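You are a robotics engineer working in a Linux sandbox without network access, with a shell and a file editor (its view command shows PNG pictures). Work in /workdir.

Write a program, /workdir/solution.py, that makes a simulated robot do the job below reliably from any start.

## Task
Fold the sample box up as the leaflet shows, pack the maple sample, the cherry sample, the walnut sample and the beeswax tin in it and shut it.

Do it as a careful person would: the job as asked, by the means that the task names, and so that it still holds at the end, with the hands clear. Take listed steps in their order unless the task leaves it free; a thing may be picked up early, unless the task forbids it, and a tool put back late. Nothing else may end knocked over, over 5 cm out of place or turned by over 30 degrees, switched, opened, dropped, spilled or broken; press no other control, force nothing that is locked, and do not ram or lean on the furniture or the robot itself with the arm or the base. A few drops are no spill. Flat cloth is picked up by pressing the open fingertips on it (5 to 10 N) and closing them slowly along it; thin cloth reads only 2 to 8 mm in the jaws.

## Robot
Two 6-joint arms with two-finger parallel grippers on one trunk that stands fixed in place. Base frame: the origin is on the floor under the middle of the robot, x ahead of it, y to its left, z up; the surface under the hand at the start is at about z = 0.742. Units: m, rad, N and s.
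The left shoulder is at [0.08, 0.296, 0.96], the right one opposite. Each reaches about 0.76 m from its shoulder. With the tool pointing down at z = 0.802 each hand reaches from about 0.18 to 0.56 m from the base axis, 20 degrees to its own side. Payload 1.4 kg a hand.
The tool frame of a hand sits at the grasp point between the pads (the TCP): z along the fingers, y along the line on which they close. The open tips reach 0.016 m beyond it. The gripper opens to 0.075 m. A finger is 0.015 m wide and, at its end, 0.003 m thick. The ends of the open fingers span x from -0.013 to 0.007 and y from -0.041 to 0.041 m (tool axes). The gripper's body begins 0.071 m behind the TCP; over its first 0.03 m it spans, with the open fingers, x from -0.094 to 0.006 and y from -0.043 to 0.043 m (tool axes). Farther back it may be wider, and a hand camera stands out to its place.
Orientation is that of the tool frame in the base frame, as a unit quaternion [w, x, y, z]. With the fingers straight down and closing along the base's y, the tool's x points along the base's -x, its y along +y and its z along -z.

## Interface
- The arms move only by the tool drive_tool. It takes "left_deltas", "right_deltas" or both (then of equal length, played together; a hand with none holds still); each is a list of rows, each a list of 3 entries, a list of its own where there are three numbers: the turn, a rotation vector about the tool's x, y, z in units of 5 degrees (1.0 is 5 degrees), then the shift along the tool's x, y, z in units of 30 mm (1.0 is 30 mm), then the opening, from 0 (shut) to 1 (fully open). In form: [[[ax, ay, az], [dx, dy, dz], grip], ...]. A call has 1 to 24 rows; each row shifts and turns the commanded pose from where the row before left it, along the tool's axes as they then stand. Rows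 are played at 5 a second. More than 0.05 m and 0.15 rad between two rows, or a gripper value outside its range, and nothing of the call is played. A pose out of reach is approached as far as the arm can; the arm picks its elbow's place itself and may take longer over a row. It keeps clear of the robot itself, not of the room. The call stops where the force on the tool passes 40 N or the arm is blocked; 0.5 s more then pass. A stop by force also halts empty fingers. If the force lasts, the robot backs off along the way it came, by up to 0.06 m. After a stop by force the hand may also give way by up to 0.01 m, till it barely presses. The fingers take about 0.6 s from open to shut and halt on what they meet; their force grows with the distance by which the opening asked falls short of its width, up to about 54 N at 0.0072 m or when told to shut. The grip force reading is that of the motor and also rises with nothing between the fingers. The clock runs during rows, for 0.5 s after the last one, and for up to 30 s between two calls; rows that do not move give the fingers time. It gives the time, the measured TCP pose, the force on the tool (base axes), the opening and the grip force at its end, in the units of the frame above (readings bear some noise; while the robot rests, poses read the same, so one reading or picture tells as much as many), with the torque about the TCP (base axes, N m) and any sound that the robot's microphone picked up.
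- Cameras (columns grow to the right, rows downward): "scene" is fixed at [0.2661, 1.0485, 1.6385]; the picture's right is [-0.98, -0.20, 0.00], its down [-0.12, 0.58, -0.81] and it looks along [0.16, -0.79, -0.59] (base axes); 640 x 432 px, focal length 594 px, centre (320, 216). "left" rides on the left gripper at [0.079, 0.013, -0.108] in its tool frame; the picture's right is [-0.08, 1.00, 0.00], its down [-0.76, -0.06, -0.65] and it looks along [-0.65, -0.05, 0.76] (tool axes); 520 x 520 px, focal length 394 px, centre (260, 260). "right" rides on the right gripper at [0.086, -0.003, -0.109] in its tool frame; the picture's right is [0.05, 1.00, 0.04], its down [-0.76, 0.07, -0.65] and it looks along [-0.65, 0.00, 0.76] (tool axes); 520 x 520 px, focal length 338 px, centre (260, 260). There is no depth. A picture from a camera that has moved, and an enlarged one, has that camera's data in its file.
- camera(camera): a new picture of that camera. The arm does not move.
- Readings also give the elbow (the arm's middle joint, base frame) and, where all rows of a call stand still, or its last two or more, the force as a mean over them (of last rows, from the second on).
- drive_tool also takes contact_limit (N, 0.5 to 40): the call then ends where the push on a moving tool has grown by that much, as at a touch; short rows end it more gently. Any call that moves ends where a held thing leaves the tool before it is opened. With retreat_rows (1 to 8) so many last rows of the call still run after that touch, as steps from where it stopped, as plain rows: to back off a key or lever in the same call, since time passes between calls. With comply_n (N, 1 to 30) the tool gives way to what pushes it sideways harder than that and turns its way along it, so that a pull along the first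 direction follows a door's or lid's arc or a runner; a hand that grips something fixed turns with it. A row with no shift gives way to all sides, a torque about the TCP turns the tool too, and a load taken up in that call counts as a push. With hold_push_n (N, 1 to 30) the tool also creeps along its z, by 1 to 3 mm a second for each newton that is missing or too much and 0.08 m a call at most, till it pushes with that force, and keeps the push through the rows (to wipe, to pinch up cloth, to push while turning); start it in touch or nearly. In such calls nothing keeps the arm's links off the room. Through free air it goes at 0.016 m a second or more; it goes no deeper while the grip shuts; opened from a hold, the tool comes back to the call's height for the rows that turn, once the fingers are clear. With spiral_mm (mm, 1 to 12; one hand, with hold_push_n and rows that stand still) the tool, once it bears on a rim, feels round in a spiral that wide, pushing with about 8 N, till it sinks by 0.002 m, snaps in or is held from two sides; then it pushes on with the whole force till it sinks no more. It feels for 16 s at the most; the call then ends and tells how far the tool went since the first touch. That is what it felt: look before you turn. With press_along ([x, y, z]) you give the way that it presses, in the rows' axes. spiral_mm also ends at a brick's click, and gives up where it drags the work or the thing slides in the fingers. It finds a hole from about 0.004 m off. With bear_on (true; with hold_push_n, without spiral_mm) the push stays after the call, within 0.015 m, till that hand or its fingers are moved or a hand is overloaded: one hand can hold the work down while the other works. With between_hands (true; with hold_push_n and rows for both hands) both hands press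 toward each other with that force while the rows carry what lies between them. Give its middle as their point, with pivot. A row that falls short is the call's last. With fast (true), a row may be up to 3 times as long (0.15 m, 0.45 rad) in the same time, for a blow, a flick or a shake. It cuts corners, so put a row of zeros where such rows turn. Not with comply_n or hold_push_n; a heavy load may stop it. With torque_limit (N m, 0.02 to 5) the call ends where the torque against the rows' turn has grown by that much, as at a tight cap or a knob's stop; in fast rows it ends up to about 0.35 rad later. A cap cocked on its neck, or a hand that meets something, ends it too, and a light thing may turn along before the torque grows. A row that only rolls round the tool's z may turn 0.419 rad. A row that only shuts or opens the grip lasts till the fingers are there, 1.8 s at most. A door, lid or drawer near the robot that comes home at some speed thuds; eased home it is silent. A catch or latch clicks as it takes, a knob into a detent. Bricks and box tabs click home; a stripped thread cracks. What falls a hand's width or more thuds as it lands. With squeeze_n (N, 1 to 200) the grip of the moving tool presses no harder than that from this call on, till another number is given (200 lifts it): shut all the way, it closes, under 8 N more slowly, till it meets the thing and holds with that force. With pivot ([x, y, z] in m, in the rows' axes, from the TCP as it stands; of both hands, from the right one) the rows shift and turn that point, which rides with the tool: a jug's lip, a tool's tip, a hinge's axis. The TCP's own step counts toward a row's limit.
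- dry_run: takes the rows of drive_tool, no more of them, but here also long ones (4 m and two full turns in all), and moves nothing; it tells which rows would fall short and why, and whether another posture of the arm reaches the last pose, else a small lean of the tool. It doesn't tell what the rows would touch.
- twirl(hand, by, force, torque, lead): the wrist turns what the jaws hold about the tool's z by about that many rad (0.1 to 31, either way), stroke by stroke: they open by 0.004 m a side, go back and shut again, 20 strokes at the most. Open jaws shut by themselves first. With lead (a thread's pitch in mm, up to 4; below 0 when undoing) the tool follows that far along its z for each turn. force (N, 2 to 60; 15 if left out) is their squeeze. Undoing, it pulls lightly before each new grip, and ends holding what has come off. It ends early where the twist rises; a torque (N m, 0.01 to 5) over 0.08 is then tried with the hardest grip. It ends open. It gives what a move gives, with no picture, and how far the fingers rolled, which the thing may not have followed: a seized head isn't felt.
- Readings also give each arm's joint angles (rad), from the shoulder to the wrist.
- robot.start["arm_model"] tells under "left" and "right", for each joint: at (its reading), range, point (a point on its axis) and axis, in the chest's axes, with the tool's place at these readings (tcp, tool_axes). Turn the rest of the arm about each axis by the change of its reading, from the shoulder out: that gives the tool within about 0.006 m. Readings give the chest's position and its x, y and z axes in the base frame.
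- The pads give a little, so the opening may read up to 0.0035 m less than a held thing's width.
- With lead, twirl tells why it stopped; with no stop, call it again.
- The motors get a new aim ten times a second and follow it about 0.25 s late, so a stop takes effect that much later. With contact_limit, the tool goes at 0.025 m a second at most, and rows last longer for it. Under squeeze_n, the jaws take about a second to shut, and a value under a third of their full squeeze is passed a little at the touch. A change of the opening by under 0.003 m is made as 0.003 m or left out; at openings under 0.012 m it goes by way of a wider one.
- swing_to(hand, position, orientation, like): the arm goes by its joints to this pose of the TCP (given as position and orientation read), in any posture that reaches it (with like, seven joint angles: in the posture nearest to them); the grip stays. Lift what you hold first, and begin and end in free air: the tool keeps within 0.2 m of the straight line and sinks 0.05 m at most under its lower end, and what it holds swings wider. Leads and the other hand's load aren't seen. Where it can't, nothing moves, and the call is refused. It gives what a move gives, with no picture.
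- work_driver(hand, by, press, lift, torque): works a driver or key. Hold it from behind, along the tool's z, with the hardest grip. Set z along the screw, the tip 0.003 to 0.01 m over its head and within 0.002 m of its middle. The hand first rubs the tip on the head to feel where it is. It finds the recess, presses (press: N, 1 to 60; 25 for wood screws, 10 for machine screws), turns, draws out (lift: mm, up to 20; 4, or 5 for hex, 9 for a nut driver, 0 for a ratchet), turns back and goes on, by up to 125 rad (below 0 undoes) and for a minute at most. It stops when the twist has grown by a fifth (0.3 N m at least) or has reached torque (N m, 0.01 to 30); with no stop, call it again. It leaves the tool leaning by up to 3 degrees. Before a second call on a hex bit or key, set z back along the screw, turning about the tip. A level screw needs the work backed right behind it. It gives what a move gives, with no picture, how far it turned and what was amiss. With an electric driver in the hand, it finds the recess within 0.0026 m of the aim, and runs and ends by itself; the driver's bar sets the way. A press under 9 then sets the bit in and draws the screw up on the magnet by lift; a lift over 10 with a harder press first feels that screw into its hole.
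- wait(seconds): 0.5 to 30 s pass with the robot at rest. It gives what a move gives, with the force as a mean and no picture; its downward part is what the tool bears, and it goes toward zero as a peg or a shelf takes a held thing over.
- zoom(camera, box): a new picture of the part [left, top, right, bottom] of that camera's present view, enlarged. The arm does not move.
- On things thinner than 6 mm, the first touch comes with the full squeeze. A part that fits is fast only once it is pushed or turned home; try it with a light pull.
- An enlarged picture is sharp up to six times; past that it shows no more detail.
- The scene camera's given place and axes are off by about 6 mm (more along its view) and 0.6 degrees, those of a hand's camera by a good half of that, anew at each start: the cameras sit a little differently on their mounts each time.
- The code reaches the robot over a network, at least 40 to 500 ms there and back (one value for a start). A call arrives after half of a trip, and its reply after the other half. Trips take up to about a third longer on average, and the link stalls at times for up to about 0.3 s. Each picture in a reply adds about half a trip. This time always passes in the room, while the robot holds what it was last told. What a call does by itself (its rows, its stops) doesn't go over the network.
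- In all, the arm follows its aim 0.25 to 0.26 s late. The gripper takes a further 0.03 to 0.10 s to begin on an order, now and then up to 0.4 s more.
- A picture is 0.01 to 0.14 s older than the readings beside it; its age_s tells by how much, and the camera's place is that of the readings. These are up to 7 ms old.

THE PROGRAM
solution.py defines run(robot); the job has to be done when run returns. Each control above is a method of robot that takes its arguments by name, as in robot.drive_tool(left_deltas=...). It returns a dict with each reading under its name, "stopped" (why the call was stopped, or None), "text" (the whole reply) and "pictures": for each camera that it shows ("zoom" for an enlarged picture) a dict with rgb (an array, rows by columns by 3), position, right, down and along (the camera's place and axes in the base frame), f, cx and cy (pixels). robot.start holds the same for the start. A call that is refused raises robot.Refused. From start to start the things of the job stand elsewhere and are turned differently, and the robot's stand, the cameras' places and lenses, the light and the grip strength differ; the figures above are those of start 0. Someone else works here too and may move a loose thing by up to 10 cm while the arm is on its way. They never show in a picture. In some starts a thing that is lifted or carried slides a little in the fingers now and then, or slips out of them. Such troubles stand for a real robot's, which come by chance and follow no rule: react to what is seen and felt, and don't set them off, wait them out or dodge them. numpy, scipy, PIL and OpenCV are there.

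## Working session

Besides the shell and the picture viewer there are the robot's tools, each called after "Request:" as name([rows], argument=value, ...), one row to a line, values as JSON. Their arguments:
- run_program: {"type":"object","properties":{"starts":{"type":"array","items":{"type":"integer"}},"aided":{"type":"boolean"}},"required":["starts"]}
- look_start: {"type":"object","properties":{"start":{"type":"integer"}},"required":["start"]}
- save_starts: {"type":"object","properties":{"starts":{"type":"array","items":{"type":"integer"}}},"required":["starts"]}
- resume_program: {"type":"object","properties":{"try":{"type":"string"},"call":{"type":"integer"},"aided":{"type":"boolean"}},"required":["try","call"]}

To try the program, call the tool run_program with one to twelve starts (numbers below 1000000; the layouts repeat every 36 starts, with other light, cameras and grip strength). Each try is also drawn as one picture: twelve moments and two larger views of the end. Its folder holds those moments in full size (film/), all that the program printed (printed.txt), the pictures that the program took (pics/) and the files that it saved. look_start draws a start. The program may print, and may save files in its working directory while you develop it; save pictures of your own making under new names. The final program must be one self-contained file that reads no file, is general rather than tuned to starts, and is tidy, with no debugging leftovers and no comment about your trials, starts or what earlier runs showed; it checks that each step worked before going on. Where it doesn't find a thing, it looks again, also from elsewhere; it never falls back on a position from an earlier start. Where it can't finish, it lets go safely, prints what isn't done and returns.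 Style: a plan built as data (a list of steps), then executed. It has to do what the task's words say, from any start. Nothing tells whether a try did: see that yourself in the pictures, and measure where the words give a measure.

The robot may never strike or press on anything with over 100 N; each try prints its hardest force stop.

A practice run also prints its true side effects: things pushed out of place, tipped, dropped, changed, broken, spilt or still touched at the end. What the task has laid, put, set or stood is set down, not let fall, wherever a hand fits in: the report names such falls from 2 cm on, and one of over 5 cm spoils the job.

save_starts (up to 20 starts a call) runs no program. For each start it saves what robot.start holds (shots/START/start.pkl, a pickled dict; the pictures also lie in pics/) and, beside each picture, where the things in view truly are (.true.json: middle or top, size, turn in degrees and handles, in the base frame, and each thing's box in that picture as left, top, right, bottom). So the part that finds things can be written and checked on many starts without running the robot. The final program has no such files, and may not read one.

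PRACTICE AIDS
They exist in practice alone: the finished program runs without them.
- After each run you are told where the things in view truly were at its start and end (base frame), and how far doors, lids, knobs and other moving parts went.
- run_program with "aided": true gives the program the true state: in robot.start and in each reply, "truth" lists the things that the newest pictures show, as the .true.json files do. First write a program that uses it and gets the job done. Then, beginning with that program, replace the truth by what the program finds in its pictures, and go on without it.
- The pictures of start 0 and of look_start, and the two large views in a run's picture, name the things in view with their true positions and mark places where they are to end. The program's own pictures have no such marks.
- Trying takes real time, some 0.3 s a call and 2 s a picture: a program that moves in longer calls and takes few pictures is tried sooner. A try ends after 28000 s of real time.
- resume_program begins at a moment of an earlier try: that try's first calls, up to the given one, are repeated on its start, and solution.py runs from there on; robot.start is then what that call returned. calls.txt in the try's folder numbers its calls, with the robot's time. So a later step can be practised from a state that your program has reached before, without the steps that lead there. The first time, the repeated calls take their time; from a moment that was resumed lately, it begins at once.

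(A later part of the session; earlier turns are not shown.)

Request:
run_program(starts=[62,64,66,67])

```text
start 62: the program ran to its end; ended at 952 s after 511 calls; force stops 0; side effects: none; picture: runs/129_start62/film.png
truly, at the start (base frame, m): sample box middle [0.355, 0.128, 0.748], turned 156.0 degrees; maple sample middle [0.309, 0.48, 0.756], turned -41.0 degrees; sample box inside top [0.354, 0.127, 0.75], turned 156.0 degrees; cherry sample middle [0.435, 0.434, 0.756], turned 92.0 degrees; walnut sample middle [0.317, 0.358, 0.756], turned -170.0 degrees; beeswax tin middle [0.33, -0.442, 0.757], turned -40.0 degrees; sample box back wall middle [0.312, 0.03, 0.748], turned to -0.0 degrees (shut 90.0, open 0.0); sample box lid middle [0.271, -0.064, 0.748], turned to -0.0 degrees (shut 90.0, open 0.0); sample box right front ear middle [0.286, 0.275, 0.748], turned to -0.0 degrees (shut 90.0, open 0.0); sample box right lid wing middle [0.167, -0.022, 0.748], turned to 0.0 degrees (shut 90.0, open 0.0); sample box right back ear middle [0.2, 0.079, 0.748], turned to 0.0 degrees (shut 90.0, open 0.0); sample box inner wall middle [0.421, 0.279, 0.748], turned to -0.0 degrees (shut 90.0, open 0.0); sample box wall top middle [0.409, 0.253, 0.748], turned to -0.0 degrees (shut 90.0, open 0.0); sample box left lid wing middle [0.372, -0.111, 0.748], turned to 0.0 degrees (shut 90.0, open 0.0); sample box lid flap middle [0.232, -0.153, 0.748], turned to 0.0 degrees (shut 90.0, open 0.0); sample box left back ear middle [0.424, -0.019, 0.748], turned to 0.0 degrees (shut 90.0, open 0.0)
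truly, at the end (base frame, m): sample box middle [0.384, 0.067, 0.749], turned -180.0 degrees; maple sample middle [0.309, 0.48, 0.756], turned -41.0 degrees; sample box inside top [0.384, 0.065, 0.75], turned -180.0 degrees; cherry sample middle [0.435, 0.434, 0.756], turned 92.0 degrees; beeswax tin middle [0.33, -0.442, 0.757], turned -40.0 degrees; sample box lid flap middle [0.386, -0.24, 0.749], turned to 0.0 degrees (shut 90.0, open 0.0); sample box right lid wing middle [0.274, -0.146, 0.749], turned to 0.1 degrees (shut 90.0, open 0.0); sample box inner wall middle [0.383, 0.232, 0.749], turned to -0.0 degrees (shut 90.0, open 0.0); sample box wall top middle [0.383, 0.203, 0.749], turned to 0.0 degrees (shut 90.0, open 0.0); sample box front wall middle [0.384, 0.174, 0.749], turned to 0.2 degrees (shut 90.0, open 0.0); sample box lid middle [0.386, -0.142, 0.749], turned to 0.0 degrees (shut 90.0, open 0.0); sample box right side middle [0.285, 0.066, 0.774], turned to 84.3 degrees (shut 90.0, open 0.0); sample box right back ear middle [0.275, -0.038, 0.773], turned to -21.8 degrees (shut 90.0, open 0.0); sample box left front ear middle [0.486, 0.175, 0.773], turned to 0.2 degrees (shut 90.0, open 0.0); sample box left lid wing middle [0.497, -0.145, 0.749], turned to 1.3 degrees (shut 90.0, open 0.0); sample box back wall middle [0.385, -0.04, 0.749], turned to -0.0 degrees (shut 90.0, open 0.0)
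truly, parts that move: sample box back wall turns from 90 (shut) to 0 (open) degrees: -0 at the start, -0.1 to 14.6 on the way, -0 at the end; sample box lid turns from 90 (shut) to 0 (open) degrees: -0 at the start, -0.1 to -0 on the way, 0 at the end; sample box right front ear turns from 90 (shut) to 0 (open) degrees: -0 at the start, -37.7 to 0.2 on the way, -7.4 at the end; sample box right lid wing turns from 90 (shut) to 0 (open) degrees: 0 at the start, 0 to 0.1 on the way, 0.1 at the end; sample box right back ear turns from 90 (shut) to 0 (open) degrees: 0 at the start, -45.5 to 0 on the way, -21.8 at the end; sample box inner wall turns from 90 (shut) to 0 (open) degrees: -0 at the start, -0 to -0 on the way, -0 at the end; sample box wall top turns from 90 (shut) to 0 (open) degrees: -0 at the start, -0 to -0 on the way, 0 at the end; sample box left lid wing turns from 90 (shut) to 0 (open) degrees: 0 at the start, 0 to 1.4 on the way, 1.3 at the end
Trouble at the step 'fold up the far side': the hands have no room to work together.
Trouble at the step 'fold up the far side': the far side doesn't stay up.
Trouble at the step 'fold up the far side': the far side doesn't stay up.
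Trouble at the step 'fold up the far side': the far side doesn't stay up.
Trouble at the step 'fold up the far side': the hands have no room to work together.
Not done: fold up the far side; start the front ears' creases; start the wall top's crease; turn in the front ears; roll the front wall over the ears and lock it; turn in the back ears; start the flap's crease; start the near wing's crease; start the far wing's crease; fold up the back wall; fold in the wings and the flap; lift the lid off the table; pack the maple sample; pack the cherry sample; pack the walnut sample; pack the beeswax tin; shut the lid.

start 64: the program ran to its end; ended at 1595 s after 682 calls; force stops 0; side effects: none; picture: runs/129_start64/film.png
truly, at the start (base frame, m): sample box middle [0.515, 0.024, 0.734], turned 142.0 degrees; maple sample middle [0.423, 0.442, 0.741], turned 81.0 degrees; cherry sample middle [0.329, 0.464, 0.741], turned -65.0 degrees; walnut sample middle [0.643, 0.328, 0.741], turned 125.0 degrees; beeswax tin middle [0.458, -0.464, 0.742], turned -175.0 degrees; sample box lid flap middle [0.325, -0.216, 0.734], turned to 0.0 degrees (shut 90.0, open 0.0); sample box left lid wing middle [0.471, -0.211, 0.734], turned to 0.0 degrees (shut 90.0, open 0.0); sample box lid middle [0.385, -0.139, 0.734], turned to 0.0 degrees (shut 90.0, open 0.0); sample box left back ear middle [0.545, -0.135, 0.734], turned to 0.0 degrees (shut 90.0, open 0.0); sample box right lid wing middle [0.296, -0.073, 0.734], turned to 0.0 degrees (shut 90.0, open 0.0)
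truly, at the end (base frame, m): sample box middle [0.396, -0.005, 0.734], turned -179.0 degrees; sample box right back ear middle [0.329, -0.084, 0.759], turned to 89.5 degrees (shut 90.0, open 0.0); sample box wall top middle [0.395, 0.073, 0.785], turned to 81.5 degrees (shut 90.0, open 0.0); sample box back wall middle [0.397, -0.088, 0.76], turned to 87.7 degrees (shut 90.0, open 0.0); sample box front wall middle [0.395, 0.077, 0.76], turned to 89.5 degrees (shut 90.0, open 0.0); sample box inner wall middle [0.395, 0.07, 0.761], turned to 97.6 degrees (shut 90.0, open 0.0); sample box lid flap middle [0.395, 0.065, 0.757], turned to 85.0 degrees (shut 90.0, open 0.0); sample box right lid wing middle [0.305, -0.011, 0.762], turned to 93.2 degrees (shut 90.0, open 0.0); sample box right side middle [0.299, -0.006, 0.76], turned to 90.0 degrees (shut 90.0, open 0.0); sample box lid middle [0.396, -0.012, 0.782], turned to 94.8 degrees (shut 90.0, open 0.0)
truly, parts that move: sample box lid flap turns from 90 (shut) to 0 (open) degrees: 0 at the start, 0 to 91.7 on the way, 85 at the end; sample box left lid wing turns from 90 (shut) to 0 (open) degrees: 0 at the start, 0 to 172 on the way, 91.6 at the end; sample box lid turns from 90 (shut) to 0 (open) degrees: 0 at the start, -3.2 to 94.8 on the way, 94.8 at the end; sample box left back ear turns from 90 (shut) to 0 (open) degrees: 0 at the start, -33.6 to 168.5 on the way, 89.5 at the end; sample box right lid wing turns from 90 (shut) to 0 (open) degrees: 0 at the start, 0 to 172 on the way, 93.2 at the end; sample box right front ear turns from 90 (shut) to 0 (open) degrees: -0 at the start, -38.9 to 169.6 on the way, 89.6 at the end; sample box right side turns from 90 (shut) to 0 (open) degrees: 0 at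 the start, 0 to 151.2 on the way, 90 at the end; sample box right back ear turns from 90 (shut) to 0 (open) degrees: 0 at the start, -45.8 to 166.6 on the way, 89.5 at the end
The box is folded, packed and shut.

start 66: the program ran to its end; ended at 1390 s after 729 calls; force stops 0; side effects: none; picture: runs/129_start66/film.png
truly, at the start (base frame, m): sample box middle [0.374, 0.158, 0.737], turned 160.0 degrees; maple sample middle [0.434, 0.499, 0.744], turned 114.0 degrees; sample box inside top [0.373, 0.157, 0.739], turned 160.0 degrees; cherry sample middle [0.571, 0.445, 0.744], turned 175.0 degrees; walnut sample middle [0.31, 0.452, 0.744], turned 98.0 degrees; beeswax tin middle [0.566, -0.253, 0.745], turned 55.0 degrees; sample box lid middle [0.303, -0.038, 0.737], turned to -0.0 degrees (shut 90.0, open 0.0); sample box back wall middle [0.337, 0.058, 0.737], turned to -0.0 degrees (shut 90.0, open 0.0); sample box right lid wing middle [0.197, -0.003, 0.737], turned to 0.0 degrees (shut 90.0, open 0.0); sample box right back ear middle [0.223, 0.1, 0.737], turned to 0.0 degrees (shut 90.0, open 0.0); sample box lid flap middle [0.269, -0.13, 0.737], turned to 0.0 degrees (shut 90.0, open 0.0); sample box left lid wing middle [0.406, -0.079, 0.737], turned to 0.0 degrees (shut 90.0, open 0.0); sample box left back ear middle [0.452, 0.016, 0.737], turned to 0.0 degrees (shut 90.0, open 0.0); sample box right side middle [0.259, 0.2, 0.737], turned to 0.0 degrees (shut 90.0, open 0.0); sample box left side middle [0.489, 0.117, 0.737], turned to 0.0 degrees (shut 90.0, open 0.0); sample box right front ear middle [0.296, 0.301, 0.737], turned to -0.0 degrees (shut 90.0, open 0.0)
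truly, at the end (base frame, m): sample box middle [0.4, -0.011, 0.737], turned -179.0 degrees; sample box back wall middle [0.402, -0.094, 0.763], turned to 87.6 degrees (shut 90.0, open 0.0); sample box wall top middle [0.399, 0.067, 0.789], turned to 79.7 degrees (shut 90.0, open 0.0); sample box front wall middle [0.399, 0.071, 0.763], turned to 89.6 degrees (shut 90.0, open 0.0); sample box right lid wing middle [0.309, -0.017, 0.768], turned to 91.2 degrees (shut 90.0, open 0.0); sample box inner wall middle [0.399, 0.064, 0.765], turned to 100.4 degrees (shut 90.0, open 0.0); sample box lid flap middle [0.399, 0.059, 0.765], turned to 85.6 degrees (shut 90.0, open 0.0); sample box right side middle [0.304, -0.013, 0.763], turned to 90.3 degrees (shut 90.0, open 0.0); sample box lid middle [0.4, -0.018, 0.787], turned to 93.1 degrees (shut 90.0, open 0.0)
truly, parts that move: sample box lid turns from 90 (shut) to 0 (open) degrees: -0 at the start, -6.9 to 93.1 on the way, 93.1 at the end; sample box back wall turns from 90 (shut) to 0 (open) degrees: -0 at the start, -14.8 to 90.5 on the way, 87.6 at the end; sample box right lid wing turns from 90 (shut) to 0 (open) degrees: 0 at the start, 0 to 172 on the way, 91.2 at the end; sample box right back ear turns from 90 (shut) to 0 (open) degrees: 0 at the start, -21.8 to 168.8 on the way, 89.5 at the end; sample box lid flap turns from 90 (shut) to 0 (open) degrees: 0 at the start, 0 to 89.7 on the way, 85.6 at the end; sample box left lid wing turns from 90 (shut) to 0 (open) degrees: 0 at the start, 0 to 172 on the way, 93.5 at the end; sample box left back ear turns from 90 (shut) to 0 (open) degrees: 0 at the start, -32.2 to 166.1 on the way, 89.5 at the end; sample box right side turns from 90 (shut) to 0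 (open) degrees: 0 at the start, 0 to 151.4 on the way, 90.3 at the end
Trouble at the step 'fold up the near side': the near side doesn't come off the table.
The box is folded, packed and shut.

start 67: the program ran to its end; ended at 1634 s after 814 calls; force stops 0; side effects: none; picture: runs/129_start67/film.png
truly, at the start (base frame, m): sample box middle [0.47, -0.13, 0.744], turned 155.0 degrees; maple sample middle [0.389, 0.223, 0.752], turned -100.0 degrees; sample box inside top [0.469, -0.131, 0.745], turned 155.0 degrees; cherry sample middle [0.593, 0.186, 0.752], turned -101.0 degrees; walnut sample middle [0.41, 0.391, 0.752], turned 161.0 degrees; beeswax tin middle [0.525, -0.53, 0.753], turned 91.0 degrees; sample box right back ear middle [0.315, -0.175, 0.744], turned to 0.0 degrees (shut 90.0, open 0.0); sample box right side middle [0.359, -0.078, 0.744], turned to 0.0 degrees (shut 90.0, open 0.0); sample box back wall middle [0.425, -0.227, 0.744], turned to -0.0 degrees (shut 90.0, open 0.0); sample box right lid wing middle [0.28, -0.276, 0.744], turned to 0.0 degrees (shut 90.0, open 0.0); sample box right front ear middle [0.404, 0.019, 0.744], turned to -0.0 degrees (shut 90.0, open 0.0); sample box lid middle [0.383, -0.32, 0.744], turned to 0.0 degrees (shut 90.0, open 0.0); sample box front wall middle [0.515, -0.032, 0.744], turned to -0.0 degrees (shut 90.0, open 0.0); sample box wall top middle [0.527, -0.006, 0.744], turned to -0.0 degrees (shut 90.0, open 0.0); sample box inner wall middle [0.539, 0.02, 0.744], turned to -0.0 degrees (shut 90.0, open 0.0); sample box left back ear middle [0.536, -0.278, 0.744], turned to 0.0 degrees (shut 90.0, open 0.0)
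truly, at the end (base frame, m): sample box middle [0.395, 0.0, 0.744], turned -179.0 degrees; sample box right back ear middle [0.329, -0.08, 0.769], turned to 89.5 degrees (shut 90.0, open 0.0); sample box wall top middle [0.393, 0.079, 0.795], turned to 82.6 degrees (shut 90.0, open 0.0); sample box back wall middle [0.397, -0.082, 0.77], turned to 87.6 degrees (shut 90.0, open 0.0); sample box front wall middle [0.393, 0.082, 0.77], turned to 89.5 degrees (shut 90.0, open 0.0); sample box inner wall middle [0.394, 0.075, 0.771], turned to 96.8 degrees (shut 90.0, open 0.0); sample box lid flap middle [0.394, 0.071, 0.77], turned to 85.5 degrees (shut 90.0, open 0.0); sample box right lid wing middle [0.304, -0.006, 0.773], turned to 91.6 degrees (shut 90.0, open 0.0); sample box right side middle [0.299, -0.002, 0.77], turned to 90.1 degrees (shut 90.0, open 0.0); sample box lid middle [0.395, -0.007, 0.793], turned to 93.9 degrees (shut 90.0, open 0.0)
truly, parts that move: sample box right back ear turns from 90 (shut) to 0 (open) degrees: 0 at the start, -45.3 to 170.3 on the way, 89.5 at the end; sample box right side turns from 90 (shut) to 0 (open) degrees: 0 at the start, 0 to 151 on the way, 90.1 at the end; sample box back wall turns from 90 (shut) to 0 (open) degrees: -0 at the start, -20.1 to 90.5 on the way, 87.6 at the end; sample box right lid wing turns from 90 (shut) to 0 (open) degrees: 0 at the start, 0 to 172 on the way, 91.6 at the end; sample box right front ear turns from 90 (shut) to 0 (open) degrees: -0 at the start, -37.8 to 167.8 on the way, 89.6 at the end; sample box lid turns from 90 (shut) to 0 (open) degrees: 0 at the start, -8.1 to 93.9 on the way, 93.9 at the end; sample box front wall turns from 90 (shut) to 0 (open) degrees: -0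 at the start, -0.1 to 90.6 on the way, 89.5 at the end; sample box wall top turns from 90 (shut) to 0 (open) degrees: -0 at the start, -0 to 98.1 on the way, 82.6 at the end
Trouble at the step 'fold up the near side': the near side doesn't come off the table.
Trouble at the step 'start the far wing's crease': the far wing stays flat.
The box is folded, packed and shut.
```

View /workdir/runs/129_start62/film.png

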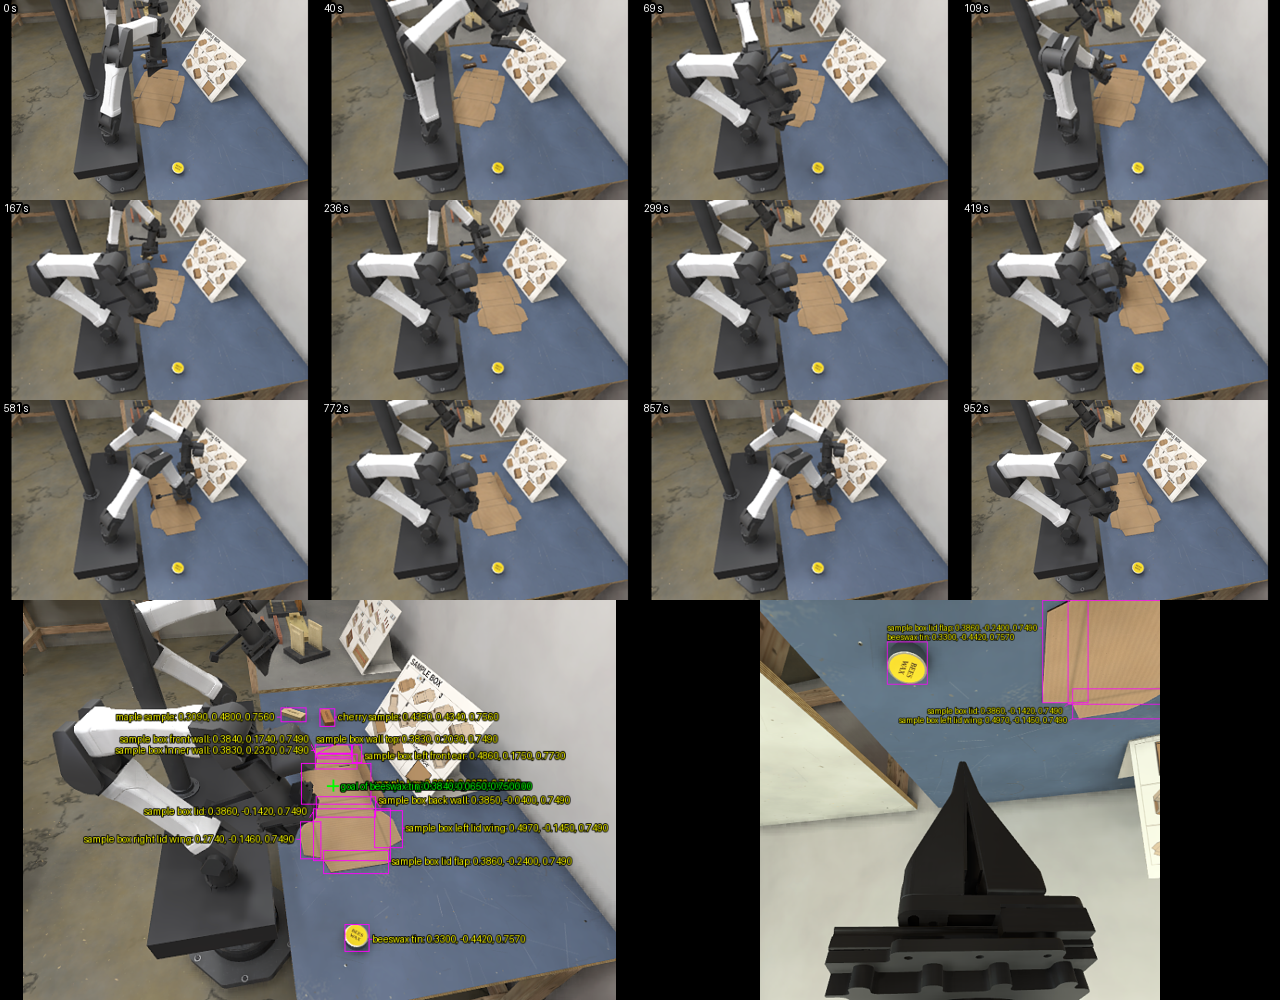

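```bash
cd /workdir && cp solution.py final_129.py && ls runs/129_start62 runs/129_start62/pics | head -30; wc -l runs/129_start62/calls.txt; sed -n 200,215p runs/129_start62/calls.txt | cut -c1-300; cat runs/129_start62/printed.txt | cut -c1-200
```

```text
runs/129_start62:
calls.txt
film
film.png
pics
printed.txt
solution.py

runs/129_start62/pics:
000_left.json
000_left.png
000_right.json
000_right.png
000_scene.json
000_scene.png
007_left.json
007_left.png
009_left.json
009_left.png
012_left.json
012_left.png
014_left.json
014_left.png
016_left.json
016_left.png
022_right.json
022_right.png
024_right.json
024_right.png
027_right.json
511 runs/129_start62/calls.txt
200 421.1 s drive_tool
201 422.0 s drive_tool
202 424.1 s drive_tool
203 426.7 s drive_tool
204 426.9 s camera
205 427.3 s zoom
206 433.5 s drive_tool
207 437.5 s drive_tool
208 437.7 s camera
209 438.0 s zoom
210 441.6 s drive_tool
211 445.2 s drive_tool
212 445.4 s camera
213 445.8 s zoom
214 451.4 s drive_tool
215 455.3 s drive_tool
Trouble at the step 'fold up the far side': the hands have no room to work together.
Trouble at the step 'fold up the far side': the far side doesn't stay up.
Trouble at the step 'fold up the far side': the far side doesn't stay up.
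Trouble at the step 'fold up the far side': the far side doesn't stay up.
Trouble at the step 'fold up the far side': the hands have no room to work together.
Not done: fold up the far side; start the front ears' creases; start the wall top's crease; turn in the front ears; roll the front wall over the ears and lock it; turn in the back ears; start the flap
```

```bash
cd /workdir && ./mk full
```

```text
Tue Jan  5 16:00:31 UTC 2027
```

Request:
run_program(starts=[62,69,70,71], aided=true)

```text
start 62: the program ran to its end; ended at 783 s after 412 calls; force stops 0; side effects: none; picture: runs/130_start62/film.png
truly, at the start (base frame, m): sample box middle [0.355, 0.128, 0.748], turned 156.0 degrees; maple sample middle [0.309, 0.48, 0.756], turned -41.0 degrees; sample box inside top [0.354, 0.127, 0.75], turned 156.0 degrees; cherry sample middle [0.435, 0.434, 0.756], turned 92.0 degrees; walnut sample middle [0.317, 0.358, 0.756], turned -170.0 degrees; beeswax tin middle [0.33, -0.442, 0.757], turned -40.0 degrees; sample box back wall middle [0.312, 0.03, 0.748], turned to -0.0 degrees (shut 90.0, open 0.0); sample box lid middle [0.271, -0.064, 0.748], turned to -0.0 degrees (shut 90.0, open 0.0); sample box right front ear middle [0.286, 0.275, 0.748], turned to -0.0 degrees (shut 90.0, open 0.0); sample box right lid wing middle [0.167, -0.022, 0.748], turned to 0.0 degrees (shut 90.0, open 0.0); sample box right back ear middle [0.2, 0.079, 0.748], turned to 0.0 degrees (shut 90.0, open 0.0); sample box inner wall middle [0.421, 0.279, 0.748], turned to -0.0 degrees (shut 90.0, open 0.0); sample box wall top middle [0.409, 0.253, 0.748], turned to -0.0 degrees (shut 90.0, open 0.0); sample box left lid wing middle [0.372,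 -0.111, 0.748], turned to 0.0 degrees (shut 90.0, open 0.0); sample box lid flap middle [0.232, -0.153, 0.748], turned to 0.0 degrees (shut 90.0, open 0.0); sample box left back ear middle [0.424, -0.019, 0.748], turned to 0.0 degrees (shut 90.0, open 0.0)
truly, at the end (base frame, m): sample box middle [0.385, 0.069, 0.749], turned -179.0 degrees; maple sample middle [0.309, 0.48, 0.756], turned -41.0 degrees; sample box inside top [0.386, 0.067, 0.75], turned -179.0 degrees; cherry sample middle [0.435, 0.434, 0.756], turned 92.0 degrees; walnut sample middle [0.27, 0.368, 0.756], turned 180.0 degrees; beeswax tin middle [0.33, -0.442, 0.757], turned -40.0 degrees; sample box right side middle [0.289, 0.067, 0.774], turned to 89.8 degrees (shut 90.0, open 0.0); sample box right front ear middle [0.278, 0.173, 0.774], turned to -17.8 degrees (shut 90.0, open 0.0); sample box right back ear middle [0.279, -0.037, 0.774], turned to -23.3 degrees (shut 90.0, open 0.0); sample box front wall middle [0.384, 0.176, 0.749], turned to 0.0 degrees (shut 90.0, open 0.0); sample box wall top middle [0.384, 0.205, 0.749], turned to -0.0 degrees (shut 90.0, open 0.0); sample box left side middle [0.48, 0.07, 0.774], turned to 93.7 degrees (shut 90.0, open 0.0); sample box inner wall middle [0.383, 0.233, 0.749], turned to -0.0 degrees (shut 90.0, open 0.0); sample box back wall middle [0.387, -0.039, 0.749], turned to -0.0 degrees (shut 90.0, open 0.0); sample box left front ear middle [0.497, 0.171, 0.775], turned to -39.3 degrees (shut 90.0, open 0.0); sample box left back ear middle [0.5, -0.029, 0.775], turned to -41.1 degrees (shut 90.0, open 0.0)
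truly, parts that move: sample box back wall turns from 90 (shut) to 0 (open) degrees: -0 at the start, -0.2 to 12.9 on the way, -0 at the end; sample box lid turns from 90 (shut) to 0 (open) degrees: -0 at the start, -0 to 0.2 on the way, -0 at the end; sample box right front ear turns from 90 (shut) to 0 (open) degrees: -0 at the start, -37.8 to 0.3 on the way, -17.8 at the end; sample box right lid wing turns from 90 (shut) to 0 (open) degrees: 0 at the start, 0 to 0.1 on the way, 0.1 at the end; sample box right back ear turns from 90 (shut) to 0 (open) degrees: 0 at the start, -46.6 to 0 on the way, -23.3 at the end; sample box inner wall turns from 90 (shut) to 0 (open) degrees: -0 at the start, -0 to -0 on the way, -0 at the end; sample box wall top turns from 90 (shut) to 0 (open) degrees: -0 at the start, -0 to -0 on the way, -0 at the end; sample box left lid wing turns from 90 (shut) to 0 (open) degrees: 0 at the start, 0 to 5.5 on the way, 1.4 at the end
V['troubles']>=DEV['most']: raise Abort
                                     ^^^^^^^^^^^
sol.Abort

start 69: the program ran to its end; ended at 1494 s after 717 calls; force stops 0; side effects: none; picture: runs/130_start69/film.png
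truly, at the start (base frame, m): sample box middle [0.4, 0.123, 0.741], turned -161.0 degrees; maple sample middle [0.44, 0.413, 0.748], turned -64.0 degrees; sample box inside top [0.401, 0.122, 0.742], turned -161.0 degrees; cherry sample middle [0.283, 0.439, 0.748], turned -177.0 degrees; walnut sample middle [0.528, 0.575, 0.748], turned -13.0 degrees; beeswax tin middle [0.436, -0.27, 0.749], turned -29.0 degrees; sample box right lid wing middle [0.362, -0.114, 0.741], turned to 0.0 degrees (shut 90.0, open 0.0); sample box lid flap middle [0.498, -0.167, 0.741], turned to 0.0 degrees (shut 90.0, open 0.0); sample box lid middle [0.467, -0.075, 0.741], turned to 0.0 degrees (shut 90.0, open 0.0); sample box inner wall middle [0.348, 0.279, 0.741], turned to -0.0 degrees (shut 90.0, open 0.0); sample box wall top middle [0.357, 0.252, 0.741], turned to -0.0 degrees (shut 90.0, open 0.0); sample box back wall middle [0.435, 0.022, 0.741], turned to -0.0 degrees (shut 90.0, open 0.0)
truly, at the end (base frame, m): sample box middle [0.395, 0.006, 0.741], turned 179.0 degrees; sample box right front ear middle [0.329, 0.086, 0.766], turned to 89.6 degrees (shut 90.0, open 0.0); sample box right back ear middle [0.326, -0.071, 0.766], turned to 89.5 degrees (shut 90.0, open 0.0); sample box wall top middle [0.397, 0.085, 0.792], turned to 86.2 degrees (shut 90.0, open 0.0); sample box front wall middle [0.397, 0.088, 0.766], turned to 89.5 degrees (shut 90.0, open 0.0); sample box inner wall middle [0.397, 0.081, 0.767], turned to 92.9 degrees (shut 90.0, open 0.0); sample box back wall middle [0.394, -0.076, 0.766], turned to 87.7 degrees (shut 90.0, open 0.0); sample box lid flap middle [0.397, 0.077, 0.764], turned to 84.9 degrees (shut 90.0, open 0.0); sample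 box right side middle [0.299, 0.008, 0.766], turned to 89.8 degrees (shut 90.0, open 0.0); sample box right lid wing middle [0.303, 0.003, 0.768], turned to 89.5 degrees (shut 90.0, open 0.0); sample box lid middle [0.395, -0.001, 0.788], turned to 94.8 degrees (shut 90.0, open 0.0)
truly, parts that move: sample box right lid wing turns from 90 (shut) to 0 (open) degrees: 0 at the start, 0 to 172 on the way, 89.5 at the end; sample box lid flap turns from 90 (shut) to 0 (open) degrees: 0 at the start, 0 to 96.1 on the way, 84.9 at the end; sample box lid turns from 90 (shut) to 0 (open) degrees: 0 at the start, -3 to 94.8 on the way, 94.8 at the end; sample box inner wall turns from 90 (shut) to 0 (open) degrees: -0 at the start, -0 to 106.7 on the way, 92.9 at the end; sample box wall top turns from 90 (shut) to 0 (open) degrees: -0 at the start, -0 to 98.4 on the way, 86.2 at the end; sample box back wall turns from 90 (shut) to 0 (open) degrees: -0 at the start, -9.7 to 90.5 on the way, 87.7 at the end; sample box right front ear turns from 90 (shut) to 0 (open) degrees: -0 at the start, -41.4 to 168.9 on the way, 89.6 at the end; sample box front wall turns from 90 (shut) to 0 (open) degrees: -0 at the start, -0.1 to 90.6 on the way, 89.5 at the end
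lfe=89.6 lf=84.9 rbe=89.5 rfe=89.6 rlw=89.5 rs=89.8 wt=86.2 box [0.395, 0.006, 0.741] 179.0 tilt 0

start 70: the program ran to its end; ended at 1673 s after 750 calls; force stops 0; side effects: none; picture: runs/130_start70/film.png
truly, at the start (base frame, m): sample box middle [0.446, 0.095, 0.741], turned 166.0 degrees; maple sample middle [0.382, 0.389, 0.748], turned -22.0 degrees; sample box inside top [0.446, 0.094, 0.742], turned 166.0 degrees; cherry sample middle [0.536, 0.406, 0.748], turned 105.0 degrees; walnut sample middle [0.666, 0.391, 0.748], turned -163.0 degrees; beeswax tin middle [0.503, -0.456, 0.749], turned 104.0 degrees; sample box lid flap middle [0.375, -0.203, 0.741], turned to 0.0 degrees (shut 90.0, open 0.0); sample box lid middle [0.398, -0.108, 0.741], turned to 0.0 degrees (shut 90.0, open 0.0); sample box right lid wing middle [0.288, -0.085, 0.741], turned to 0.0 degrees (shut 90.0, open 0.0); sample box left lid wing middle [0.505, -0.138, 0.741], turned to 0.0 degrees (shut 90.0, open 0.0); maple panel middle [0.462, 0.915, 0.807], turned -72.0 degrees; sample box right front ear middle [0.353, 0.228, 0.741], turned to -0.0 degrees (shut 90.0, open 0.0)
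truly, at the end (base frame, m): sample box middle [0.398, 0.005, 0.741], turned -180.0 degrees; maple sample middle [0.368, 0.052, 0.751], turned 0.0 degrees; sample box right front ear middle [0.33, 0.083, 0.766], turned to 89.6 degrees (shut 90.0, open 0.0); sample box wall top middle [0.397, 0.083, 0.792], turned to 84.0 degrees (shut 90.0, open 0.0); sample box front wall middle [0.397, 0.087, 0.766], turned to 89.5 degrees (shut 90.0, open 0.0); sample box inner wall middle [0.397, 0.079, 0.767], turned to 95.2 degrees (shut 90.0, open 0.0); sample box lid flap middle [0.397, 0.075, 0.766], turned to 85.6 degrees (shut 90.0, open 0.0); sample box back wall middle [0.398, -0.078, 0.766], turned to 87.6 degrees (shut 90.0, open 0.0); sample box right side middle [0.301, 0.004, 0.766], turned to 89.6 degrees (shut 90.0, open 0.0); sample box right lid wing middle [0.306, 0.0, 0.769], turned to 91.3 degrees (shut 90.0, open 0.0); sample box lid middle [0.398, -0.002, 0.789], turned to 94.1 degrees (shut 90.0, open 0.0)
truly, parts that move: sample box lid flap turns from 90 (shut) to 0 (open) degrees: 0 at the start, 0 to 101.7 on the way, 85.6 at the end; sample box lid turns from 90 (shut) to 0 (open) degrees: 0 at the start, -6 to 94.1 on the way, 94.1 at the end; sample box right lid wing turns from 90 (shut) to 0 (open) degrees: 0 at the start, 0 to 172 on the way, 91.3 at the end; sample box left lid wing turns from 90 (shut) to 0 (open) degrees: 0 at the start, 0 to 172 on the way, 93.4 at the end; sample box right front ear turns from 90 (shut) to 0 (open) degrees: -0 at the start, -69.9 to 168.3 on the way, 89.6 at the end; sample box right side turns from 90 (shut) to 0 (open) degrees: 0 at the start, 0 to 159.9 on the way, 89.6 at the end; sample box inner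 wall turns from 90 (shut) to 0 (open) degrees: -0 at the start, -0 to 108.7 on the way, 95.2 at the end; sample box wall top turns from 90 (shut) to 0 (open) degrees: -0 at the start, -0 to 98.4 on the way, 84 at the end
 lfe=89.6 lf=85.6 rbe=89.5 rfe=89.6 rlw=91.3 rs=89.6 wt=84 box [0.398, 0.005, 0.741] -180.0 tilt 0

start 71: the program ran to its end; ended at 1385 s after 719 calls; force stops 0; side effects: none; picture: runs/130_start71/film.png
truly, at the start (base frame, m): sample box middle [0.337, 0.087, 0.736], turned -172.0 degrees; maple sample middle [0.287, 0.439, 0.744], turned -153.0 degrees; sample box inside top [0.338, 0.086, 0.737], turned -172.0 degrees; cherry sample middle [0.458, 0.302, 0.744], turned -100.0 degrees; walnut sample middle [0.297, 0.558, 0.744], turned -160.0 degrees; beeswax tin middle [0.492, -0.332, 0.744], turned -86.0 degrees; sample box right side middle [0.216, 0.071, 0.736], turned to 0.0 degrees (shut 90.0, open 0.0); sample box right back ear middle [0.231, -0.035, 0.736], turned to 0.0 degrees (shut 90.0, open 0.0); sample box back wall middle [0.352, -0.019, 0.736], turned to -0.0 degrees (shut 90.0, open 0.0); sample box right front ear middle [0.202, 0.177, 0.736], turned to -0.0 degrees (shut 90.0, open 0.0); sample box front wall middle [0.323, 0.194, 0.736], turned to -0.0 degrees (shut 90.0, open 0.0); sample box right lid wing middle [0.256, -0.138, 0.736], turned to 0.0 degrees (shut 90.0, open 0.0); sample box lid middle [0.366, -0.12, 0.736], turned to 0.0 degrees (shut 90.0, open 0.0); sample box wall top middle [0.319, 0.222, 0.736], turned to -0.0 degrees (shut 90.0, open 0.0); sample box inner wall middle [0.315, 0.25, 0.736], turned to -0.0 degrees (shut 90.0, open 0.0); sample box left side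 middle [0.458, 0.104, 0.736], turned to 0.0 degrees (shut 90.0, open 0.0)
truly, at the end (base frame, m): sample box middle [0.389, -0.007, 0.736], turned -178.0 degrees; sample box right back ear middle [0.324, -0.088, 0.761], turned to 89.5 degrees (shut 90.0, open 0.0); sample box wall top middle [0.386, 0.071, 0.788], turned to 78.1 degrees (shut 90.0, open 0.0); sample box back wall middle [0.392, -0.09, 0.762], turned to 87.7 degrees (shut 90.0, open 0.0); sample box front wall middle [0.386, 0.075, 0.762], turned to 89.6 degrees (shut 90.0, open 0.0); sample box inner wall middle [0.386, 0.068, 0.763], turned to 100.9 degrees (shut 90.0, open 0.0); sample box right lid wing middle [0.297, -0.015, 0.764], turned to 90.3 degrees (shut 90.0, open 0.0); sample box lid flap middle [0.387, 0.063, 0.759], turned to 85.0 degrees (shut 90.0, open 0.0); sample box right side middle [0.293, -0.01, 0.762], turned to 90.6 degrees (shut 90.0, open 0.0); sample box lid middle [0.389, -0.014, 0.784], turned to 94.8 degrees (shut 90.0, open 0.0)
truly, parts that move: sample box right side turns from 90 (shut) to 0 (open) degrees: 0 at the start, 0 to 151.2 on the way, 90.6 at the end; sample box right back ear turns from 90 (shut) to 0 (open) degrees: 0 at the start, -46.2 to 168.3 on the way, 89.5 at the end; sample box back wall turns from 90 (shut) to 0 (open) degrees: -0 at the start, -9.9 to 90.5 on the way, 87.7 at the end; sample box right front ear turns from 90 (shut) to 0 (open) degrees: -0 at the start, -37.8 to 168.9 on the way, 89.6 at the end; sample box front wall turns from 90 (shut) to 0 (open) degrees: -0 at the start, -0.2 to 90.6 on the way, 89.6 at the end; sample box right lid wing turns from 90 (shut) to 0 (open) degrees: 0 at the start, 0 to 172 on the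 way, 90.3 at the end; sample box lid turns from 90 (shut) to 0 (open) degrees: 0 at the start, -3.3 to 94.8 on the way, 94.8 at the end; sample box wall top turns from 90 (shut) to 0 (open) degrees: -0 at the start, -0 to 98.4 on the way, 78.1 at the end
lid=94.8 lf=85 rbe=89.5 rfe=89.6 rlw=90.3 rs=90.6 wt=78.1 box [0.389, -0.007, 0.736] -178.0 tilt 0
```

```bash
cd /workdir && ./outs 'Trouble|TROUBLE|GAVE UP$|ALL DONE|Error' | cut -c1-200; grep -n "CHECKPOINT" runs/130_start62/printed.txt | tail -12; ./seg 130_62 4.2 6.9 170 | grep -v "^ *~" | head -70
```

```text
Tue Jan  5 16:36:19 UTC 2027
== /workdir/runs/130_start62
Trouble at the step 'fold up the far side': the hands have no room to work together.
   TROUBLE at call 209 fold>hold>team ls=15.8 rbe=-18 rfe=-6.5 rs=83.1 box [0.398, 0.065, 0.749] -180.0 tilt 0
Trouble at the step 'fold up the far side': the far side doesn't stay up.
   TROUBLE at call 312 fold lbe=-17.2 ls=74.7 rbe=-17.9 rs=83 box [0.378, 0.069, 0.748] -177.0 tilt 0
Trouble at the step 'start the front ears' creases': the hands have no room to work together.
   TROUBLE at call 385 twist>hold>team lbe=-41.1 ls=93.7 rbe=-23.3 rfe=-17.8 rs=89.8 box [0.385, 0.069, 0.749] -179.0 tilt 0
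Trouble at the step 'start the front ears' creases': the hands have no room to work together.
   TROUBLE at call 397 twist>hold>team lfe=-39.3 ls=93.7 rbe=-23.3 rfe=-17.8 rs=89.8 box [0.385, 0.069, 0.749] -179.0 tilt 0
Trouble at the step 'start the front ears' creases': the hands have no room to work together.
   TROUBLE at call 409 twist>hold>team lbe=-41.1 lfe=-39.3 ls=93.7 rbe=-23.3 rfe=-17.8 rs=89.8 box [0.385, 0.069, 0.749] -179.0 tilt 0
== /workdir/runs/130_start69
ALL DONE bw=87.7 fw=89.5 iw=92.9 lbe=89.5 lfe=89.6 lf=84.9 rbe=89.5 rfe=89.6 rlw=89.5 rs=89.8 wt=86.2 box [0.395, 0.006, 0.741] 179.0 tilt 0
== /workdir/runs/130_start70
Trouble at the step 'pack the beeswax tin': an arm was stopped on its way.
   TROUBLE at call 675 pack>take>travel>swing>play bw=11.4 lbe=92.8 llw=93.4 ls=91 lid=2.1 lf=46.2 rbe=92 rfe=89.6 rlw=91.3 wt=83.9 box [0.399, 0.003, 0.741] 180.0 tilt 0
ALL DONE bw=87.6 fw=89.5 iw=95.2 lfe=89.6 lf=85.6 rbe=89.5 rfe=89.6 rlw=91.3 rs=89.6 wt=84 box [0.398, 0.005, 0.741] -180.0 tilt 0
== /workdir/runs/130_start71
ALL DONE bw=87.7 fw=89.6 iw=100.9 lid=94.8 lf=85 rbe=89.5 rfe=89.6 rlw=90.3 rs=90.6 wt=78.1 box [0.389, -0.007, 0.736] -178.0 tilt 0
86:CHECKPOINT m4.2 call 177 clock 380.5
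96:CHECKPOINT m5.0 call 191 clock 410.1
107:CHECKPOINT m5.1 call 209 clock 450.1
115:CHECKPOINT t5.2 call 212 clock 450.1
125:CHECKPOINT m5.3 call 232 clock 489.6
195:CHECKPOINT t5.5 call 315 clock 610.7
205:CHECKPOINT m5.6 call 335 clock 653.4
227:CHECKPOINT m5.8 call 360 clock 693.9
246:CHECKPOINT m5.9 call 384 clock 737.0
257:CHECKPOINT t6.1 call 388 clock 742.5
268:CHECKPOINT t6.3 call 400 clock 760.1
279:CHECKPOINT t6.5 call 412 clock 777.9
MOVE 4.2 fold front near side call 150
 work cost 14 room 1.00 at (119 -68 5) lean 10 z (0 17) q (18 14 125 43 79 108) q3>111 
 hold cost 31 room 1.00 at (-5 58 3) lean 20 z (-13 -32) q (31 52 75 39 77 37) q3>71 apart 43 total 44 
 [154] watch fit 405/422 moved [-0. 1.] -0.1 err [ 9. 1. -2.] tilt 0
 [159] watch fit 385/404 moved [-0. 1.] 0.1 err [ 9. 2. -1.] tilt 0
 60 l aim [124.2 -68. 30.3] is [121.8 -69.4 28.2] F [ 2.9 -0.5 -2.7] push [-3.1 -0.3 1.9] g47.6
 [174] peak: rbe=-39.3 rfe=-35 rs=149.6 tilt 0
 [177] watch ns=86(86.7)[47/59] nfe=-14(-14.3)[39/42] nbe=-18(-18.0)[21/28] fit 350/389 moved [ 2. -2.] -0.1 err [11. 0. -1.] tilt 0
 DONE (64 s) rbe=-18 rfe=-14.3 rs=86.7 tilt 0
STEP 5 fold up the far side
MOVE 5.0 haul front call 177
 station miss [-56.9 2.6] [0.1]
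 left cost 2 room 1.00 at (98 -20 28) lean 4 z (-7 -0) q (42 29 99 53 91 -49) q3>99 
 [184] watch fit 474/510 moved [ 0. -1.] -0.1 err [11. -0. -2.] tilt 0
 left cost 14 room 1.00 at (65 -4 163) lean 0 z (0 0) q (39 29 80 75 89 -1) q3>80 
 [191] watch fit 466/518 moved [3. 0.] 0.4 err [10. -1. -2.] tilt 0
 station miss [-3.5 -0.2] [-0.4]
 DONE (29 s) rbe=-18 rfe=-14.3 rs=84.5 tilt 0
MOVE 5.1 lever front far side call 191
 work cost 33 room 1.00 at (100 -62 28) lean 12 z (-11 17) q (23 1 140 34 82 113) q3>91 0.6
 hold cost 23 room 1.00 at (-122 48 2) lean 20 z (-28 -19) q (30 56 68 37 88 83) q3>65 apart 57 total 56 
 [195] watch fit 359/386 moved [1. 1.] -0.0 err [11. 0. -2.] tilt 0
 lag 0.6
 [199] watch fit 332/372 moved [ 1. -1.] 0.0 err [12. -1. -2.] tilt 0
 l aim [ 32.4 -60.8 166.9] is [ 38.1 -62.3 165.9] F [-5.8 1.9 -0.5] push [-0.7 0.1 1.3] g2.6
 [202] lever: bw=12.9 llw=5.5 ls=40.2 rfe=-6.5 rs=64.8 tilt 40
 [209] watch fs=16(15.8)[35/35] fit 523/572 moved [ 9. -6.] -0.1 err [10. -1. -2.] tilt 0
 DONE (52 s) ls=15.8 rbe=-18 rfe=-6.5 rs=83.1 tilt 0
MOVE 5.2 fold front far side call 209
Trouble at the step 'fold up the far side': the hands have no room to work together.
 TROUBLE at call 209 fold>hold>team ls=15.8 rbe=-18 rfe=-6.5 rs=83.1 tilt 0
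 left cost 16 room 1.00 at (66 -4 164) lean 0 z (0 0) q (38 33 74 77 89 -1) q3>74 
 [221] watch fit 516/550 moved [-2. -1.] 0.0 err [ 8. -1. -2.] tilt 0
MOVE 5.3 haul front call 221
 station miss [-11.5 6.1] [-0.3]
 left cost 2 room 1.00 at (100 -20 28) lean 7 z (-12 -0) q (49 22 111 47 94 -41) q3>111 
 [225] watch fit 406/433 moved [2. 1.] -0.1 err [10. 0. -2.] tilt 0
 left cost 23 room 1.00 at (31 -46 156) lean 20 z (22 26) q (23 36 74 80 70 -18) q3>74 
 [232] watch fit 482/502 moved [-2. -2.] 0.3 err [ 9. -2. -2.] tilt 0
 station miss [1.8 1.7] [-0.3]
 DONE (19 s) ls=15.8 rbe=-18 rfe=-6.5 rs=83 tilt 0
MOVE 5.4 lever front far side call 232
MOVE 5.5 fold front far side call 232
 work cost 74 room 0.16 at (-121 -20 -1) lean 10 z (-0 17) q (26 60 45 75 80 -64) q3>45 
 hold cost 74 room 1.00 at (-40 58 4) lean 40 z (-22 -60) q (28 41 105 4 64 37) q3>103 apart 9 total 186 
 [235] watch fit 398/449 moved [2. 1.] -0.1 err [11. -1. -2.] tilt 0
 [239] watch fit 376/408 moved [-4. -1.] -0.0 err [ 7. -2. -1.] tilt 0
 60 l aim [-123.5 -20. 30.3] is [-131.4 -23.8 29.4] F [-5. -0.3 -1.7] push [4.8 0.7 1.5] g45.8
 [257] peak: lbe=-16.6 ls=101.2 rbe=-18 rs=83 tilt 0
 [260] watch fs=73(74.3)[46/48] ffe=-0(0.0)[4/4] fbe=-16(-16.6)[16/18] fit 353/390 moved [-3. 1.] 1.1 err [ 6. -1. -1.] tilt 0
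 [275] peak: lbe=-17.1 ls=103.8 rbe=-18 rs=83 tilt 0
 [278] watch fs=73(74.6)[46/48] ffe=0(0.0)[4/4] fbe=-16(-17.1)[13/17] fit 345/380 moved [-0. -0.] 0.7 err [ 8. -0. -1.] tilt 0
 [292] peak: lbe=-17.2 ls=106.9 rbe=-18 rs=83 tilt 0
 [295] watch fs=73(74.7)[46/48] ffe=-0(0.0)[4/4] fbe=-17(-17.2)[15/17] fit 348/382 moved [-1. -0.] 0.6 err [ 8. -1. -1.] tilt 0
 [309] peak: lbe=-17.2 ls=107.3 rbe=-18 rs=83 tilt 0
 [312] watch fs=73(74.7)[48/49] ffe=-1(0.0)[4/4] fbe=-16(-17.2)[16/16] fit 332/381 moved [-1. 0.] 0.6 err [ 8. -0. -1.] tilt 0
Trouble at the step 'fold up the far side': the far side doesn't stay up.
 TROUBLE at call 312 fold lbe=-17.2 ls=74.7 rbe=-17.9 rs=83 tilt 0
 left cost 21 room 1.00 at (65 -9 168) lean 0 z (0 0) q (40 28 81 75 89 -1) q3>81 
 [324] watch fit 488/525 moved [1. 0.] 0.0 err [10. -0. -2.] tilt 0
MOVE 5.6 haul front call 324
 station miss [3.5 1.1] [-3.3]
 left cost 7 room 1.00 at (100 -20 28) lean 7 z (-13 -0) q (52 20 114 46 95 -35) q3>114 
 [328] watch fit 401/424 moved [2. 1.] -0.1 err [12. 1. -2.] tilt 0
 left cost 17 room 1.00 at (34 -46 159) lean 20 z (22 26) q (23 35 75 81 70 -18) q3>75 
 [335] watch fit 487/513 moved [-0. -3.] 0.6 err [10. -1. -2.] tilt 0
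 station miss [-0.4 2.5] [-0.6]
 DONE (20 s) lbe=-15.9 ls=72.9 rbe=-17.9 rfe=-6.6 rs=82.1 tilt 0
MOVE 5.7 lever front far side call 335
MOVE 5.8 fold front far side call 335
```

```bash
cd /workdir && sed -n 100,205p src/see.py
```

```text
    found = []
    for view, behind, y, sides in ((opened, shut, -0.039, [-1]), (opened, shut, 0.039, [1]),
                                   (shut, opened, 0.0, [-1, 1])):
        across, down = np.meshgrid(np.arange(-0.016, 0.016, 1e-4), np.arange(-0.012, 0.024, 1e-4))
        points = vec(0.005, y, 0.016) + across[..., None] * EY + down[..., None] * vec(-0.84, 0, -0.54)
        pixels = view.pixels(points, camera_on_tool)
        front, back = sample(view.smooth, pixels), sample(behind.smooth, pixels)
        change = cv2.GaussianBlur(np.linalg.norm(front - back, axis=2), (0, 0), 2)
        level = np.percentile(change[200:260], 85)
        if level < 25:
            return None
        _, labels = cv2.connectedComponents((change > level / 2).astype(np.uint8))
        finger = labels == labels[300, np.argmax(cv2.blur(change, (61, 1))[300])]
        top = np.argmax(finger.any(axis=1))
        if not 20 < top < 220:
            return None
        for side in sides:
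            ends = [np.nonzero(row)[0][-1 if side > 0 else 0] for row in finger[top + 15:top + 46]]
            found.append(pixels[top + 30, int(round(np.mean(ends)))])
    return np.array(found)


HALF_OUTLINE = np.array([
    (0, -187.3), (35, -187.3), (38, -190.3), (68, -190.3), (71, -187.3), (91, -187.3), (93.5, -139.5),
    (93.5, -132.5), (99.5, -132.5), (99.5, -137), (135.5, -137), (145.5, -117), (145.5, -78), (147.5, -78),
    (147.5, 78), (145.5, 78), (145.5, 117), (135.5, 137), (99.5, 137), (92, 138.5), (103, 142), (115, 151.5),
    (126, 167), (135, 186), (135, 262), (92, 278.7), (92, 285.5), (87.5, 285.5), (76, 328), (0, 328)]) / 1000
OUTLINE = np.vstack([HALF_OUTLINE, HALF_OUTLINE[::-1] * (-1, 1)])
CARD = 0.003


def outline_samples():
    points, normals = [], []
    for a, b in zip(OUTLINE[:-1], OUTLINE[1:]):
        length = np.linalg.norm(b - a)
        for run in np.arange(0.003, length - 0.002, 0.003) if length > 0.015 else ():
            way = (b - a) / length
            points.append([*(a + way * run), CARD / 2])
            normals.append([way[1], -way[0], 0])
    return np.array(points), np.array(normals)


def match_blank(views, level, middle, reach, headings):
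    """The pose of the flat blank that best fits the colours around a place, and how well (0 to 1)."""
    cell, radius = 0.004, 0.34
    steps = np.arange(-reach - radius, reach + radius, cell)
    x, y = np.meshgrid(middle[0] + steps, middle[1] + steps)
    ground = np.stack([x, y, np.full_like(x, level)], -1)
    evidence = np.zeros(x.shape, np.float32)
    for view in views:
        pixels = view.pixels(ground)
        warmth = sample(view.warmth, pixels)
        evidence += view.shows(pixels) * ((warmth > 0.09) * 1.0 - (warmth < 0.01))
    evidence = np.clip(evidence, -1, 1)
    size, centre = int(2 * radius / cell), vec(0, 0.07)
    best = (-1.0, None)
    for heading in headings:
        R = turn(EZ, heading)
        inside = np.zeros((size, size), np.uint8)
        cv2.fillPoly(inside, [np.round(((OUTLINE - centre) @ R[:2, :2].T + radius) / cell).astype(np.int32)], 1)
        disc = cv2.getStructuringElement(cv2.MORPH_ELLIPSE, (13, 13))
        template = (2.0 * inside - cv2.dilate(inside, disc) - 0.7 * cv2.erode(inside, disc)).astype(np.float32)
        _, score, _, corner = cv2.minMaxLoc(cv2.matchTemplate(evidence, template, cv2.TM_CCORR))
        score /= np.abs(template).sum()
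        if score > best[0]:
            place = ground[corner[1], corner[0]] + (radius, radius, 0) - R[:, :2] @ centre
            best = (score, pose(R, place))
    return best[1], best[0]


def match_near(view, blank):
    heading = np.degrees(np.arctan2(blank[1, 0], blank[0, 0]))
    return match_blank([view], blank[2, 3], apply(blank, (0, 0.07, 0)), 0.07, heading + np.arange(-12, 13, 2))


def fit_blank(view, guess, searches=(0.016, 0.010, 0.005, 0.003, 0.003)):
    """The flat blank's pose in the camera's frame, with its covariance, from the outline."""
    points, normals = outline_samples()
    index, B = np.arange(len(points)), guess
    for search in searches:
        offsets = np.linspace(-search, search, 49)
        pixels = view.pixels(apply(B, points[:, None] + normals[:, None] * offsets[:, None]))
        profile = sample(view.red if search < 0.004 else view.warmth, pixels)
        at = np.argmin(cv2.blur(np.gradient(profile, axis=1), (5, 1)), axis=1)
        seen = pixels[index, at]
        outer, inner = (view.pixels(apply(B, points + normals * (offsets[at] + d)[:, None])) for d in (0.007, -0.004))
        warm_out, warm_in = sample(view.warmth, outer), sample(view.warmth, inner)
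        good = (view.shows(outer) & view.shows(inner) & (warm_in - warm_out > 0.16) & (warm_out < 0.03)
                & (at > 2) & (at < 46))
        if good.sum() < 60:
            return None
        along = view.pixels(apply(B, points + 1e-3 * np.cross(EZ, normals))) - view.pixels(apply(B, points))
        across = (along[:, ::-1] * (1, -1) / np.linalg.norm(along, axis=1)[:, None])[good]

        def misses(step):
            gaps = seen[good] - view.pixels(apply(nudged(B, step), points[good]))
            return np.concatenate([(gaps * across).sum(axis=1), step * vec(1, 1, 1, 0.3, 0.3, 0.3) * 2e4 * search])
        fit = least_squares(misses, np.zeros(6), loss="cauchy", f_scale=150 * search)
        B = nudged(B, fit.x)
    if np.sum(np.abs(fit.fun[:-6]) < 0.7) < max(60, 0.7 * good.sum()):
        return None
    return inverse(view.place) @ B, 0.5 * np.linalg.inv(fit.jac[:-6].T @ fit.jac[:-6] + np.eye(6))
```

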